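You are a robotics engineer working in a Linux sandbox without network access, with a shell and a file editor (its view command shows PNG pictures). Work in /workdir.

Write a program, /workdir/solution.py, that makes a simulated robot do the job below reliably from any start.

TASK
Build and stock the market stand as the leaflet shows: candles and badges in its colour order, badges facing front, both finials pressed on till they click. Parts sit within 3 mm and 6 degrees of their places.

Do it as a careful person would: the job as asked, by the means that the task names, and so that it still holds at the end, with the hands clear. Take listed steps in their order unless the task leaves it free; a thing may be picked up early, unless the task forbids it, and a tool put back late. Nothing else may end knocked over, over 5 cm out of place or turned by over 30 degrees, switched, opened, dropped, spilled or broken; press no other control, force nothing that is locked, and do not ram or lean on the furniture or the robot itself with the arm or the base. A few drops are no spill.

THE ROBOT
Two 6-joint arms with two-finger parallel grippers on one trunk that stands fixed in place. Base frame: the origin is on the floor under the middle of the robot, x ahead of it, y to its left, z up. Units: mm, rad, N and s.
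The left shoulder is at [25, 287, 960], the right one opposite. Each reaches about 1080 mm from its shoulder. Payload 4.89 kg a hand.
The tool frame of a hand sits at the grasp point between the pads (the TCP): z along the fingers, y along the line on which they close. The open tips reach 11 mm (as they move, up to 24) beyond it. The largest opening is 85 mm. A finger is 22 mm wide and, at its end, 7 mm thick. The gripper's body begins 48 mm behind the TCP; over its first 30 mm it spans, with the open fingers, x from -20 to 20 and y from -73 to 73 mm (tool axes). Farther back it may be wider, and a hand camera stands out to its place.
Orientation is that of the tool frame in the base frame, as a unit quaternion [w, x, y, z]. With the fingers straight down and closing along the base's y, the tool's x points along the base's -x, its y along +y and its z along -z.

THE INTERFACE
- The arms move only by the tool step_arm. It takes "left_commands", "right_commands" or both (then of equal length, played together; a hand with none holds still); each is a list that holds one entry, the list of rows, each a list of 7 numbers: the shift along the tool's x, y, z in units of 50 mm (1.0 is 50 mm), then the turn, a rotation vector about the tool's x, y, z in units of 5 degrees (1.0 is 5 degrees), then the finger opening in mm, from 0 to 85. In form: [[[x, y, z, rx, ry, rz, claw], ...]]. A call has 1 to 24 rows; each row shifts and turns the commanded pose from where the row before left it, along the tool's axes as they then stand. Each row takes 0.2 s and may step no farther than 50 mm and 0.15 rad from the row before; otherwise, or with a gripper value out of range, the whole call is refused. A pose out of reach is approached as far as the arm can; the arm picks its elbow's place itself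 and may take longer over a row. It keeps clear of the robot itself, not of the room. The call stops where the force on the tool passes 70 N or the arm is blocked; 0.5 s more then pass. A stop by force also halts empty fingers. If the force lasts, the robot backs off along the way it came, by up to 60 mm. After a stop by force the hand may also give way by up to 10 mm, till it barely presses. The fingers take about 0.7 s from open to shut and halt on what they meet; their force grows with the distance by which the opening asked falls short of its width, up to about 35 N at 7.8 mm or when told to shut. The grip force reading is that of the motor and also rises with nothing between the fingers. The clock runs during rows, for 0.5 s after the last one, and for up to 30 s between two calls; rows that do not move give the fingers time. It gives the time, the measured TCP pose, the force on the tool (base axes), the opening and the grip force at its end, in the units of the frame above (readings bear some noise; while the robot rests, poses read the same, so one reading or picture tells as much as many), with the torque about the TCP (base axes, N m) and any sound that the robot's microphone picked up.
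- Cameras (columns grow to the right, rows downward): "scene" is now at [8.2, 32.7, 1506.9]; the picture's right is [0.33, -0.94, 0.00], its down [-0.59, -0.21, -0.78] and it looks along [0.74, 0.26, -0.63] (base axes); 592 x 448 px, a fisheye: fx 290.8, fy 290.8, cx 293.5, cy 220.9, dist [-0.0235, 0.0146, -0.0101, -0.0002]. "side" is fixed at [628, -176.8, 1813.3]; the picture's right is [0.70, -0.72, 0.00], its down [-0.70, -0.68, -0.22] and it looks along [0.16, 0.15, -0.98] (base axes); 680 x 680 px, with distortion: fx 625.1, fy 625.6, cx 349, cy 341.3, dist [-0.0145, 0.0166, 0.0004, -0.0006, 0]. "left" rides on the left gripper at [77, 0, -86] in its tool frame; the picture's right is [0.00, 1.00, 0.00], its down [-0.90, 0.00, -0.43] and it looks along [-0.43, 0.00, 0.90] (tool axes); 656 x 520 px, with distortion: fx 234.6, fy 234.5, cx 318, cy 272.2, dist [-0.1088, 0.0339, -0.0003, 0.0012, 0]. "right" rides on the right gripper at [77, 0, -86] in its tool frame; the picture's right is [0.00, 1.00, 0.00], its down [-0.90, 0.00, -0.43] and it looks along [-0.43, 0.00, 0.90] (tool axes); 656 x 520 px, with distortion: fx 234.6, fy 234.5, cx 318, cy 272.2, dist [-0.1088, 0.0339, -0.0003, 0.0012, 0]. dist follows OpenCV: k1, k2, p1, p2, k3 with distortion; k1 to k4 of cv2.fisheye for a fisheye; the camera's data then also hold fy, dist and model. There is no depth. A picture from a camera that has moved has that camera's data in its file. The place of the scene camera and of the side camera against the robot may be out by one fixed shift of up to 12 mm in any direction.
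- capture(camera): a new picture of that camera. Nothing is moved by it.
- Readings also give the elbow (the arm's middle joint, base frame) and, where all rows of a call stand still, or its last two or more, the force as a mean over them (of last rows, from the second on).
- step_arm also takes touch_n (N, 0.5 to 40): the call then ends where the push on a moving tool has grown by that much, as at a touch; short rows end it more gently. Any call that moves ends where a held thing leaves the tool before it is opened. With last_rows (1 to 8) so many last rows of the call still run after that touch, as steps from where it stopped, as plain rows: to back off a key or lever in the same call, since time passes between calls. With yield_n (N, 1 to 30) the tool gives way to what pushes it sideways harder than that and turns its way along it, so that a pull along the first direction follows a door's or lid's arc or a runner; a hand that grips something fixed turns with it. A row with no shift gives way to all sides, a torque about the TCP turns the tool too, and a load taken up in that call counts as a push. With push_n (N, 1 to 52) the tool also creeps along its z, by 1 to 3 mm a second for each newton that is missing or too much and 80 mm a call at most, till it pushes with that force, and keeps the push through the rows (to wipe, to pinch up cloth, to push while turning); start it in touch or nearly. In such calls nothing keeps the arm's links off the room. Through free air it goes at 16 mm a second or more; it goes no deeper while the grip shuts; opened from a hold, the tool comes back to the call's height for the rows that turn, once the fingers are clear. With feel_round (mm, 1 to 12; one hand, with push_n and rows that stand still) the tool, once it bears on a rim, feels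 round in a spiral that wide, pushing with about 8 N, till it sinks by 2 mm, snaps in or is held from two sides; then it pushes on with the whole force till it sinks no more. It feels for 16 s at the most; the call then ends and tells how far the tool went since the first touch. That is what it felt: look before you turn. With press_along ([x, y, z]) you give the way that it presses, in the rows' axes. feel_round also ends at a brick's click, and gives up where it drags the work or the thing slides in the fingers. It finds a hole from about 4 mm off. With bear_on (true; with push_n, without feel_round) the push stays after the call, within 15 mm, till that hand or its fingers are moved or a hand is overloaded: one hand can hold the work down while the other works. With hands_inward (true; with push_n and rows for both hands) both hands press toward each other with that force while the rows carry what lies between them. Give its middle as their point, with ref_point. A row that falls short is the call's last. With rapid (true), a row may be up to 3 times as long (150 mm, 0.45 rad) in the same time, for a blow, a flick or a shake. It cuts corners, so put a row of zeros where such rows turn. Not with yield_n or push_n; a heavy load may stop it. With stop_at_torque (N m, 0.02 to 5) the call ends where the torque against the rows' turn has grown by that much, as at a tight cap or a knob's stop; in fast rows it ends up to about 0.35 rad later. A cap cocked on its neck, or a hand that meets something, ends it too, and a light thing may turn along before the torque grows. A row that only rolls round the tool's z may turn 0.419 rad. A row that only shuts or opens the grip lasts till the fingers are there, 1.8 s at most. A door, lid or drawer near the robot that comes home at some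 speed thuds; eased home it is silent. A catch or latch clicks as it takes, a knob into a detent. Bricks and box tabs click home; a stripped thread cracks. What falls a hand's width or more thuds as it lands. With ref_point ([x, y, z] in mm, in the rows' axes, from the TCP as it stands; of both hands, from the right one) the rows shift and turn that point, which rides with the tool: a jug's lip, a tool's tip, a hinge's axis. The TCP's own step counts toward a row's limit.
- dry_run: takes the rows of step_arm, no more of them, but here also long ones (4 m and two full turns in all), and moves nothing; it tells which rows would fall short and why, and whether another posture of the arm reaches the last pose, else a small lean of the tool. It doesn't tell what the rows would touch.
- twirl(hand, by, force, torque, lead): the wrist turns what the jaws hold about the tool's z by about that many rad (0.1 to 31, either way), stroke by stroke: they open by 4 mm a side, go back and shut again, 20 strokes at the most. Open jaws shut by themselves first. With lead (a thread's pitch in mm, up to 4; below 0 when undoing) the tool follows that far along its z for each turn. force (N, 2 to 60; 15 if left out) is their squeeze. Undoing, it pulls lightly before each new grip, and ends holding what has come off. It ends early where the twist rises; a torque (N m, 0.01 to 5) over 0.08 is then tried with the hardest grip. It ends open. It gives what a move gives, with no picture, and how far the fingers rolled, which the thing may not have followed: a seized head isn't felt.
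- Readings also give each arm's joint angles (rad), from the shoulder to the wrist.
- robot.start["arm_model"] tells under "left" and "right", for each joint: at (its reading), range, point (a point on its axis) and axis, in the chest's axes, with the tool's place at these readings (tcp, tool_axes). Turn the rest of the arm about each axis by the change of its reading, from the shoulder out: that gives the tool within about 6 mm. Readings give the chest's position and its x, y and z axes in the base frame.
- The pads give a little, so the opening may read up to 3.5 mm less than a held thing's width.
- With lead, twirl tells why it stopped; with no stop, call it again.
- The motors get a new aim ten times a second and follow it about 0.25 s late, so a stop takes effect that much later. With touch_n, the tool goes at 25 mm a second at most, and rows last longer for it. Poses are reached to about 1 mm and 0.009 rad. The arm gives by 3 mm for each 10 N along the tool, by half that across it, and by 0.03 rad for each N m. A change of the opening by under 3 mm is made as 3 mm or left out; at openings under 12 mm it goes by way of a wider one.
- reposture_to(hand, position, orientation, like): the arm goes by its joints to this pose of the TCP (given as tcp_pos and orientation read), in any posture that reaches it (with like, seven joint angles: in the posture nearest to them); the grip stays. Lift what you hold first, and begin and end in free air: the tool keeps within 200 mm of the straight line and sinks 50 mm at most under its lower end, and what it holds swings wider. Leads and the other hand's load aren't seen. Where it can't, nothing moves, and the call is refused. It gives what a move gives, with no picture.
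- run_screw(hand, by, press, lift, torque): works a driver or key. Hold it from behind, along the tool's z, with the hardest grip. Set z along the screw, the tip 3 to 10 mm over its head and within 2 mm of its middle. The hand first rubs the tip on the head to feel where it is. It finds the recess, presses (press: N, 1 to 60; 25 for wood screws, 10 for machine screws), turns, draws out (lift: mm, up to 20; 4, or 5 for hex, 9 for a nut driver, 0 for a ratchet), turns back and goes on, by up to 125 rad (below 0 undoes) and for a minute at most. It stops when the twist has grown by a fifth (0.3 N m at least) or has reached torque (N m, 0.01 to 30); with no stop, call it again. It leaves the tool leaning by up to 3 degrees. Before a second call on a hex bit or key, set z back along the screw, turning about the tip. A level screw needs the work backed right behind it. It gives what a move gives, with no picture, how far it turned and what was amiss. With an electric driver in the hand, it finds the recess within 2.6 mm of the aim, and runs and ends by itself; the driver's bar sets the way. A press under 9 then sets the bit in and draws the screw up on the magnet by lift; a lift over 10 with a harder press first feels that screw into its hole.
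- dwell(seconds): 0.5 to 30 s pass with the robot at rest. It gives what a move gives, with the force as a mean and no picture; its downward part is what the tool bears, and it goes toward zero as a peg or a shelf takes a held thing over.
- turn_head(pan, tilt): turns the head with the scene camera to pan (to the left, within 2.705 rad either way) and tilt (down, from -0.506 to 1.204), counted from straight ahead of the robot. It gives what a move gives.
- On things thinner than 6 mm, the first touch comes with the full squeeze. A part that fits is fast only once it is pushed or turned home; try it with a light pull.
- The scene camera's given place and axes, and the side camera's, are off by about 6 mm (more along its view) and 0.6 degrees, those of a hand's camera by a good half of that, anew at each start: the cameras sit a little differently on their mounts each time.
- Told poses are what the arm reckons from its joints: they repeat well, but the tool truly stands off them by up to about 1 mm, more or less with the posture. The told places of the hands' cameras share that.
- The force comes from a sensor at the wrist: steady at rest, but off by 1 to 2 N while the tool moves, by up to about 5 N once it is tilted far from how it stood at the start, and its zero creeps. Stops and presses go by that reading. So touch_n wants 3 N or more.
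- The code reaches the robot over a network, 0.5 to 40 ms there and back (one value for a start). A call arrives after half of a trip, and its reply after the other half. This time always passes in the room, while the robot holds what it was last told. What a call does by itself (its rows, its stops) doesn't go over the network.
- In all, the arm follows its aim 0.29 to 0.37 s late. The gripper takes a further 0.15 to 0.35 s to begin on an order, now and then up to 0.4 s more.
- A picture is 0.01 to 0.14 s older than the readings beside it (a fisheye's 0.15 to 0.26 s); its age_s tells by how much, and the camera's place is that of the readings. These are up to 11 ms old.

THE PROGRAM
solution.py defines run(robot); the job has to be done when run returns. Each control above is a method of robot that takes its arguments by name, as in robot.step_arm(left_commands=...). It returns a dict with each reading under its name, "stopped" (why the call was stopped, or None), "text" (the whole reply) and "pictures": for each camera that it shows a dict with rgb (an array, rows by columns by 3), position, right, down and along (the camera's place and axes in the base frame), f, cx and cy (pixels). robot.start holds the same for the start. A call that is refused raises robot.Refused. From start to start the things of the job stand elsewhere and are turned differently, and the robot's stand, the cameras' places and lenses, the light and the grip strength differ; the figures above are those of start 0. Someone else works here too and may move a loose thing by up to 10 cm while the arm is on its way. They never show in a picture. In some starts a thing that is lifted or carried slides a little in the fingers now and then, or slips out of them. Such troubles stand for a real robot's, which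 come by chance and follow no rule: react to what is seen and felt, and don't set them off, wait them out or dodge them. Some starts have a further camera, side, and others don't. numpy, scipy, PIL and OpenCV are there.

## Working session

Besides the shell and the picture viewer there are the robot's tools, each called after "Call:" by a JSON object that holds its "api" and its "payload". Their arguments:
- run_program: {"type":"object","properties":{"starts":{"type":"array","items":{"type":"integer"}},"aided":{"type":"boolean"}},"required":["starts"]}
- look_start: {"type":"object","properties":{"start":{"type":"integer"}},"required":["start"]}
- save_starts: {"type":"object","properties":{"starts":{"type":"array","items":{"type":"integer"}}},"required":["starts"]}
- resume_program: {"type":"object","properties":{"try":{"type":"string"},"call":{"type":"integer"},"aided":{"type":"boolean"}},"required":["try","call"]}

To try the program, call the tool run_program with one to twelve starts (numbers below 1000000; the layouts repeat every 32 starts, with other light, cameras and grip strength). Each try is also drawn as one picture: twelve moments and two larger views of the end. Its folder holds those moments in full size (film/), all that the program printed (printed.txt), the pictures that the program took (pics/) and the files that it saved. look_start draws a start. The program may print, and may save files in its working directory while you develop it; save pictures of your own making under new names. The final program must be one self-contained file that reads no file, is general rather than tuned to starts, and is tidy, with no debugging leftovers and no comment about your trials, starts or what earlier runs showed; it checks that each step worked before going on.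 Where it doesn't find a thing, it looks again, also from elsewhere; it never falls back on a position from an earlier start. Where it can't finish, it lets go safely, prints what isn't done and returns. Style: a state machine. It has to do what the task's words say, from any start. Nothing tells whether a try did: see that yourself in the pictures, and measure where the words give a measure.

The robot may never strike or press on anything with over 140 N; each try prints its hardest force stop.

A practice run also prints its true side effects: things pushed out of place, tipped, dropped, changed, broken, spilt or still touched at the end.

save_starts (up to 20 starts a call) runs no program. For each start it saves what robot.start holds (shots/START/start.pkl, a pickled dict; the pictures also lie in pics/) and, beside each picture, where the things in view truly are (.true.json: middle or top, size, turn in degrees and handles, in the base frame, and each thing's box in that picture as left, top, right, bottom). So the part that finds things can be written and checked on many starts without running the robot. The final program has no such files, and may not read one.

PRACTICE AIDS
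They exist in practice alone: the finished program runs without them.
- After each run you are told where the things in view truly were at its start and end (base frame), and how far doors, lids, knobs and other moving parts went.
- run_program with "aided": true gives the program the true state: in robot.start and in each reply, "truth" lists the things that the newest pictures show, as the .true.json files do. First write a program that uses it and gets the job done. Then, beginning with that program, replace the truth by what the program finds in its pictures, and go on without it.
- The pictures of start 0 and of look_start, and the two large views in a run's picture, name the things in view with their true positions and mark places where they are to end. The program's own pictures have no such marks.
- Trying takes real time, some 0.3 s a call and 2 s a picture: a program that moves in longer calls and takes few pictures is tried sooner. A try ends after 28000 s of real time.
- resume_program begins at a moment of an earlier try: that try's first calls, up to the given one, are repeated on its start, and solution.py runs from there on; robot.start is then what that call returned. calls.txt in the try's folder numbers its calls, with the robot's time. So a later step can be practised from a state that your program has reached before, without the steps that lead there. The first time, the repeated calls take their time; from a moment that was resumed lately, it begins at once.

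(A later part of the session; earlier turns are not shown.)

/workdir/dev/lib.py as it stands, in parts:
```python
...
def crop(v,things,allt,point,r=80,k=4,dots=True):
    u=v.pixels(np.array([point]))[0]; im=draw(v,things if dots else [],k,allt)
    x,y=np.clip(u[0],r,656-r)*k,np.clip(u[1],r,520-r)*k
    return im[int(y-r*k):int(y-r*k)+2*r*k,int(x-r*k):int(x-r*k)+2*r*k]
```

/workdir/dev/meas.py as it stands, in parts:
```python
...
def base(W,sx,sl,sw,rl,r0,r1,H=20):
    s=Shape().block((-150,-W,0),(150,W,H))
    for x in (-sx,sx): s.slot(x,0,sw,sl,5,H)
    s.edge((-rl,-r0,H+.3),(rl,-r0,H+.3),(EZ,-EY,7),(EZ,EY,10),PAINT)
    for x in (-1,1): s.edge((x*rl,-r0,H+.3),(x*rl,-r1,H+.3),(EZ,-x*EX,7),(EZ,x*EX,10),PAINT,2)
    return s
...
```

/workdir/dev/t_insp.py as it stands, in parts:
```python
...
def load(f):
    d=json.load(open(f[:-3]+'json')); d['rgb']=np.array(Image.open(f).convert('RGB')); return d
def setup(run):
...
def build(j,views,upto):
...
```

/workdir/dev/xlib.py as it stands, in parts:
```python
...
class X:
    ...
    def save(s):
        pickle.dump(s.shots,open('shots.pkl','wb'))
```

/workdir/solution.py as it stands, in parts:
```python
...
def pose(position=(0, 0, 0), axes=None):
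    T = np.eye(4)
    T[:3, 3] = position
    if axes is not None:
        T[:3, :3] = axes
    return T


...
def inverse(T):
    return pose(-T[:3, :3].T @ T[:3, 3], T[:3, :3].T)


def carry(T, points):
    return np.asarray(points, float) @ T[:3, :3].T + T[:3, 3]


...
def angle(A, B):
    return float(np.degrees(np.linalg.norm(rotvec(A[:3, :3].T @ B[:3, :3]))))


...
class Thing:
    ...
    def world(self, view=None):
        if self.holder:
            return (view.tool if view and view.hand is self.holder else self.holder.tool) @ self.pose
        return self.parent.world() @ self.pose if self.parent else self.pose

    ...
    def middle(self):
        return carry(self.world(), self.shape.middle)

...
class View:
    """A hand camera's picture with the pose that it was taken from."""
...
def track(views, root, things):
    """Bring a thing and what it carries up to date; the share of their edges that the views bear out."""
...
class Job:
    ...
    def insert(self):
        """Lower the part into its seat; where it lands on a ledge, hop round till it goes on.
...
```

```bash
cd /workdir; cat > dev/end060.txt <<'E'
273;773 -7 -12;651 19 798 -12;895 -32 798 -12;779 23 838 -12;768 -35 802 -12;713 33 863 -12;757 24 863 -12;800 15 863 -12;842 6 863 -12;688 -19 803 0;741 -30 803 0;794 -41 803 0;847 -52 803 0;877 3 896 0;681 44 896 0;779 23 932 -12
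274;767 0 -100;790 123 798 -100;746 -123 798 -100;797 -6 838 -100;739 5 802 -100;805 59 863 -100;797 16 863 -100;789 -28 863 -100;782 -71 863 -100;752 85 803 0;743 32 803 0;733 -21 803 0;724 -74 803 0;779 -105 896 0;814 93 896 0;797 -6 932 80
275;740 -94 -142;839 -19 798 -142;642 -172 798 -142;758 -119 838 38;722 -72 802 38;808 -75 863 -142;773 -102 863 -142;738 -129 863 -142;704 -156 863 -142;786 -21 803 0;743 -55 803 0;700 -88 803 0;658 -121 803 0;837 -57 896 0;679 -180 896 0;758 -119 932 38
276;799 25 -30;691 88 798 -30;909 -36 798 -30;815 52 838 -30;785 0 802 -30;755 81 863 -30;793 59 863 -30;832 38 863 -30;871 15 863 -30;713 40 803 0;761 14 803 0;809 -14 803 0;855 -40 803 0;902 2 896 0;728 101 896 0;815 51 932 -30
277;750 -18 -8;627 1 798 -8;874 -35 798 -8;755 13 838 -8;746 -46 802 -8;688 18 863 -8;732 12 863 -8;776 6 863 -8;819 -1 863 -8;666 -35 803 0;719 -43 803 0;772 -51 803 0;826 -58 803 0;854 -2 896 0;656 27 896 0;755 13 932 -8
278;754 39 3;629 35 798 2;879 46 798 2;753 70 838 3;755 11 802 3;686 63 863 3;730 65 863 3;774 67 863 3;818 69 863 3;675 7 803 0;728 9 803 0;782 12 803 0;836 13 803 0;852 74 896 0;653 65 896 0;753 70 932 3
279;792 -112 9;668 -131 798 9;915 -92 798 9;787 -81 838 9;796 -140 802 9;722 -95 863 9;765 -88 863 9;809 -82 863 9;852 -75 863 9;716 -154 803 0;770 -145 803 0;824 -137 803 0;876 -128 803 0;886 -66 896 0;688 -97 896 0;787 -81 932 9
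280;729 82 -104;701 -40 798 -104;760 204 798 -104;759 75 838 -104;702 89 802 -104;771 139 863 -104;761 96 863 -104;750 53 863 -104;740 11 863 -104;720 167 803 0;707 115 803 0;695 62 803 0;682 9 803 0;736 -23 896 0;783 171 896 0;759 74 932 -104
281;737 104 -99;719 -20 798 -99;758 227 798 -99;768 99 838 -99;709 108 802 -99;775 165 863 -99;768 121 863 -99;761 77 863 -99;754 34 863 -99;722 188 803 0;713 135 803 0;705 82 803 0;696 29 803 0;752 0 896 0;784 198 896 0;768 99 932 -99
282;788 32 -91;791 157 798 -91;787 -93 798 -91;819 31 838 -91;760 33 802 -91;816 97 863 -91;815 53 863 -91;815 9 863 -91;814 -35 863 -91;760 113 803 0;759 59 803 0;758 5 803 0;758 -49 803 0;817 -69 896 0;821 131 896 0;819 32 932 89
283;740 74 143;640 149 798 143;839 -3 798 143;721 50 838 -37;757 96 802 143;777 13 863 143;741 40 863 143;705 65 863 143;670 93 863 143;821 47 802 0;778 80 802 0;735 112 802 0;692 145 802 0;641 110 896 0;801 -10 896 0;721 50 932 -37
284;723 29 86;713 -96 798 86;730 154 798 86;692 31 838 -94;751 27 802 86;691 -36 863 86;693 10 863 86;697 53 863 86;698 96 863 86;746 -53 802 0;749 0 802 0;752 53 802 0;756 108 802 0;699 130 896 0;685 -69 896 0;692 31 932 -94
E
python dev/chk.py < dev/end060.txt; python - <<'E'
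import glob,os
from PIL import Image, ImageDraw
o=Image.new('RGB',(4*500,3*396))
for k,s in enumerate(range(273,285)):
    fs=sorted(glob.glob(f'/workdir/runs/060_start{s}/pics/*.png'))
    f=fs[-1] if s in (273,276,277,278,279) else fs[-2] if s in (275,283) else fs[-3]
    im=Image.open(f).convert('RGB').crop((70,0,590,412)).resize((500,396)); ImageDraw.Draw(im).text((5,5),str(s),fill='yellow'); o.paste(im,(500*(k%4),396*(k//4)))
o.save('/workdir/v/a.png')
E
cmp solution.py dev/final_060.py && cmp solution.py runs/060_start273/solution.py && echo same; grep -n "open(\|pickle\|truth" solution.py; sed -n 1,25p solution.py
```

```text
273 worst 2.4 mm (badge) 0 deg
274 worst 3.0 mm (badge) 0 deg
275 worst 2.8 mm (badge) 0 deg
276 worst 2.6 mm (badge) 0 deg
277 worst 2.4 mm (badge) 0 deg
278 worst 2.2 mm (badge) 1.0 deg
279 worst 2.1 mm (badge) 0 deg
280 worst 2.2 mm (badge) 0 deg
281 worst 1.4 mm (badge) 0 deg
282 worst 2.4 mm (badge) 0 deg
283 worst 3.0 mm (badge) 0 deg
284 worst 2.1 mm (candle) 0 deg
side [0.02 0.17 0.  ] [0.39 0.36 0.  ]
teal [0.3 0.  0. ] [0.4  0.32 0.  ]
pink [0.03 0.78 0.  ] [0.43 0.25 0.  ]
badge [ 0.19 -1.77  0.  ] [0.76 0.62 0.  ]
candle [0.1  0.22 0.33] [0.51 0.67 0.37]
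post [ 0.28 -0.13 -0.5 ] [0.53 0.51 0.  ]
sign [ 0.33 -0.05  0.  ] [0.49 0.32 0.  ]
same
"""Build and stock the market stand as its leaflet shows.

The hand cameras find the base, the tray, the parts and the leaflet by fitting their shapes to edges in the pictures,
and read the colour order from the leaflet. The state machine, Job, then runs through these states:

    getting ready   survey, survey_rack, read_leaflet, make_room (slide)
    for each part   choose (inspect), approach, descend, grasp, lift (show), bring, gauge, insert, settle, release,
                    verify (press_down, read_badge)
    after a mishap  recover, search, replan, set_down, nudge
    ending          square_up, inspect and finish, or give_up
"""

import copy
import itertools

import cv2
import numpy as np
from scipy.ndimage import distance_transform_edt, gaussian_filter1d
from scipy.spatial import cKDTree
from scipy.spatial.transform import Rotation
from scipy.stats import qmc

# ---------------------------------------------------------------------------
# Geometry helpers (mm; poses are 4 x 4 matrices)
# ---------------------------------------------------------------------------
```

View /workdir/v/a.png

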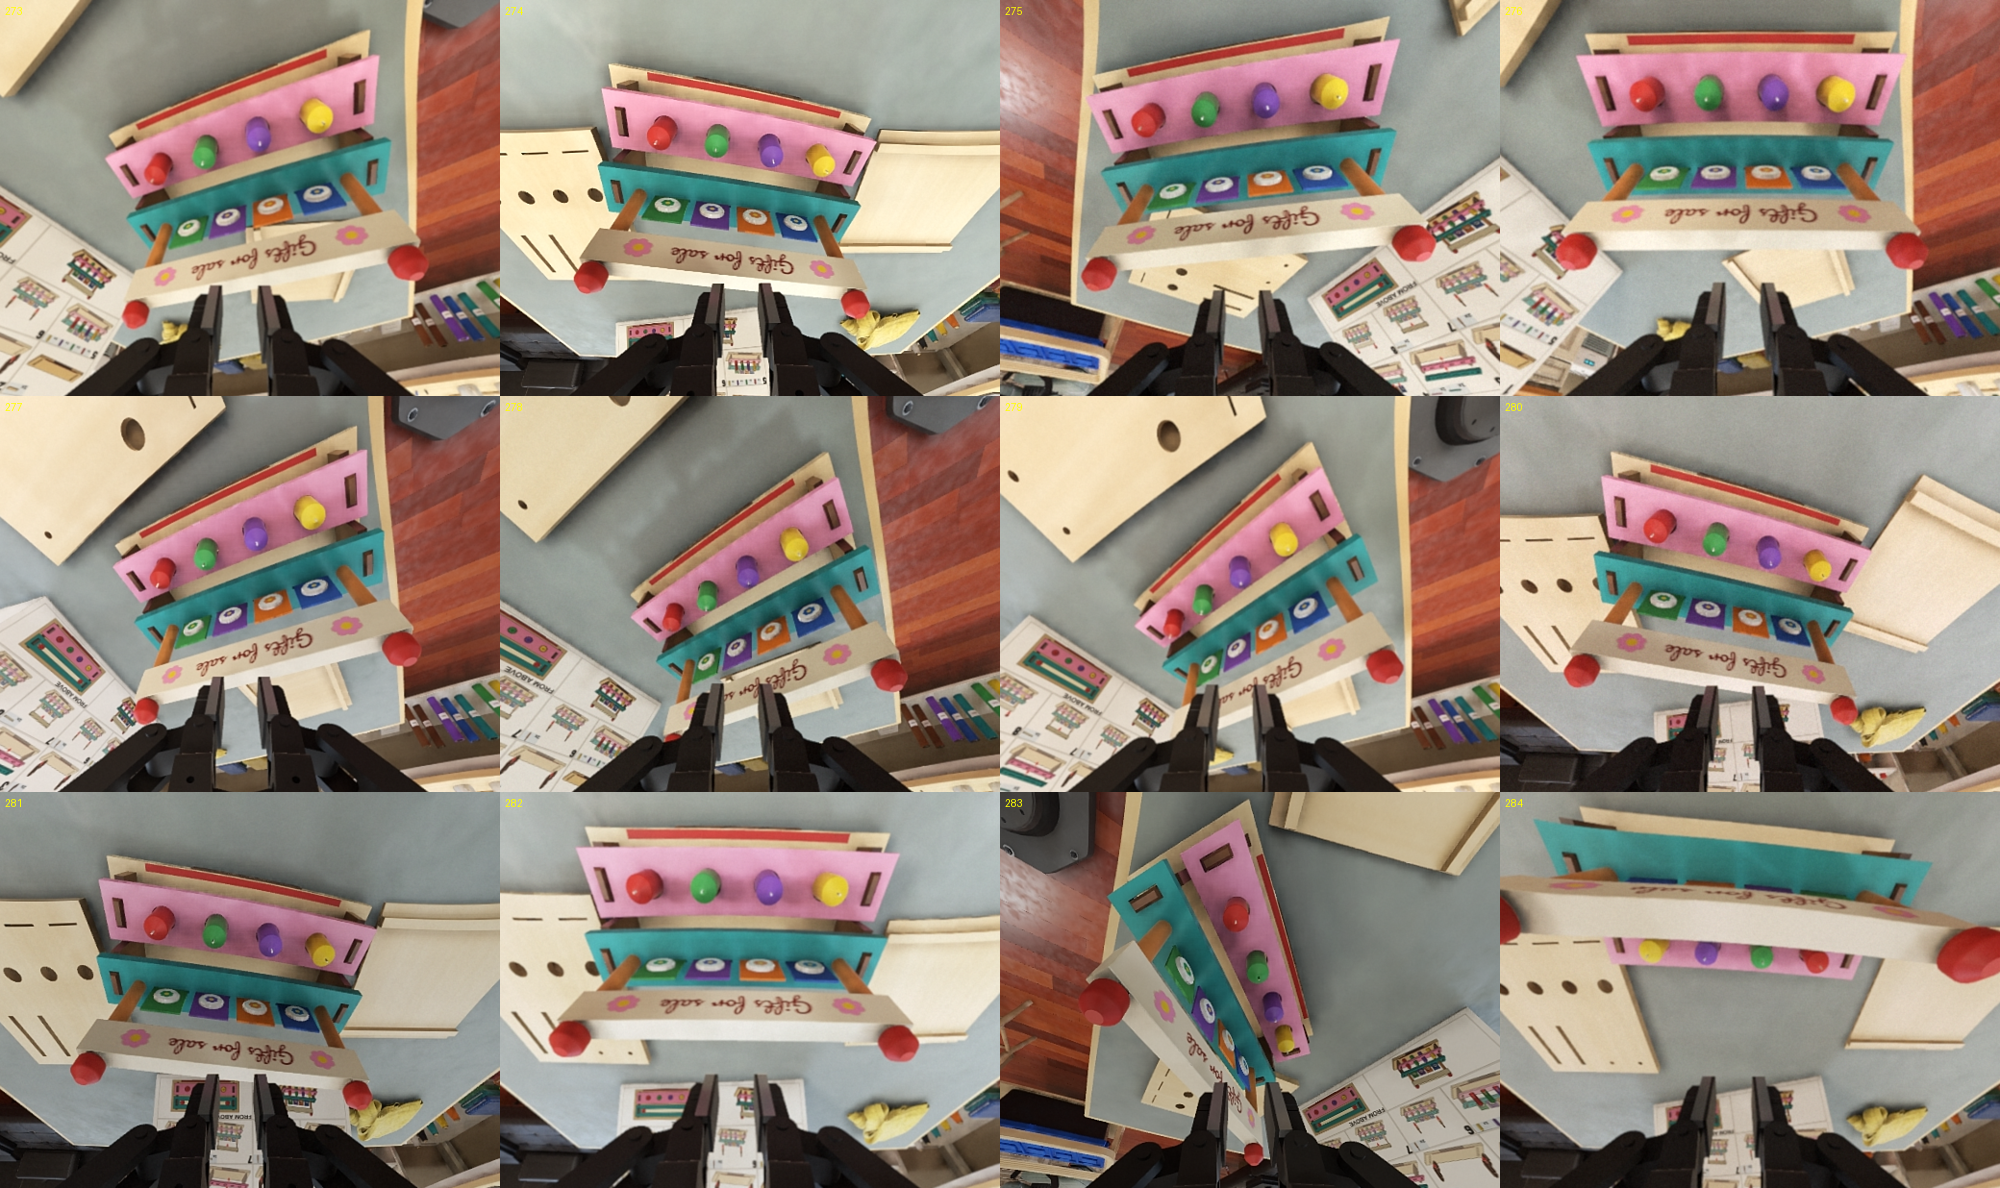

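Call:
{"api": "save_starts", "payload": {"starts": [274,283]}}

```text
shots/274: start.pkl, pics/000_scene.true.json, pics/000_right.true.json, pics/000_left.true.json, pics/000_side.true.json
shots/283: start.pkl, pics/000_scene.true.json, pics/000_right.true.json, pics/000_left.true.json, pics/000_side.true.json
```

```bash
cd /workdir; cat > /tmp/c.py <<'E'
import sys; sys.path.insert(0,'/workdir/dev')
from t_insp import *
for run in ('060_start274','060_start283'):
    j,files=setup(run)
    views=[View(j.left if 'left' in f else j.right,load(f),22.0) for f in files[-3:]]
    build(j,views,17); track(views,j.base,j.things)
    for s in j.steps[4:8]:
        d=carry(inverse(j.base.pose@s.place),s.part.middle())-s.part.shape.middle
        print(run,s,d,round(np.linalg.norm(d),1),round(angle(j.base.pose@s.place,s.part.world()),1))
E
python /tmp/c.py; cmp solution.py dev/final_060.py && echo final in place
```

```text
The leaflet shows the badges blue, orange, purple, green and the candles yellow, purple, green, red.
060_start274 blue badge [ 0.7 -1.9 -0. ] 2.0 4.7
060_start274 orange badge [ 0.7 -2.   0. ] 2.1 4.7
060_start274 purple badge [ 0.8 -2.   0. ] 2.1 4.6
060_start274 green badge [ 0.9 -2.   0.1] 2.2 4.6
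The leaflet shows the badges blue, orange, purple, green and the candles yellow, purple, green, red.
060_start283 blue badge [-0.1 -1.9  0.1] 1.9 5.0
060_start283 orange badge [ 0.6 -1.9  0.2] 2.1 4.8
060_start283 purple badge [ 0.7 -0.1  0.4] 0.8 0.2
060_start283 green badge [ 0.9 -2.   0.2] 2.2 4.8
final in place
```

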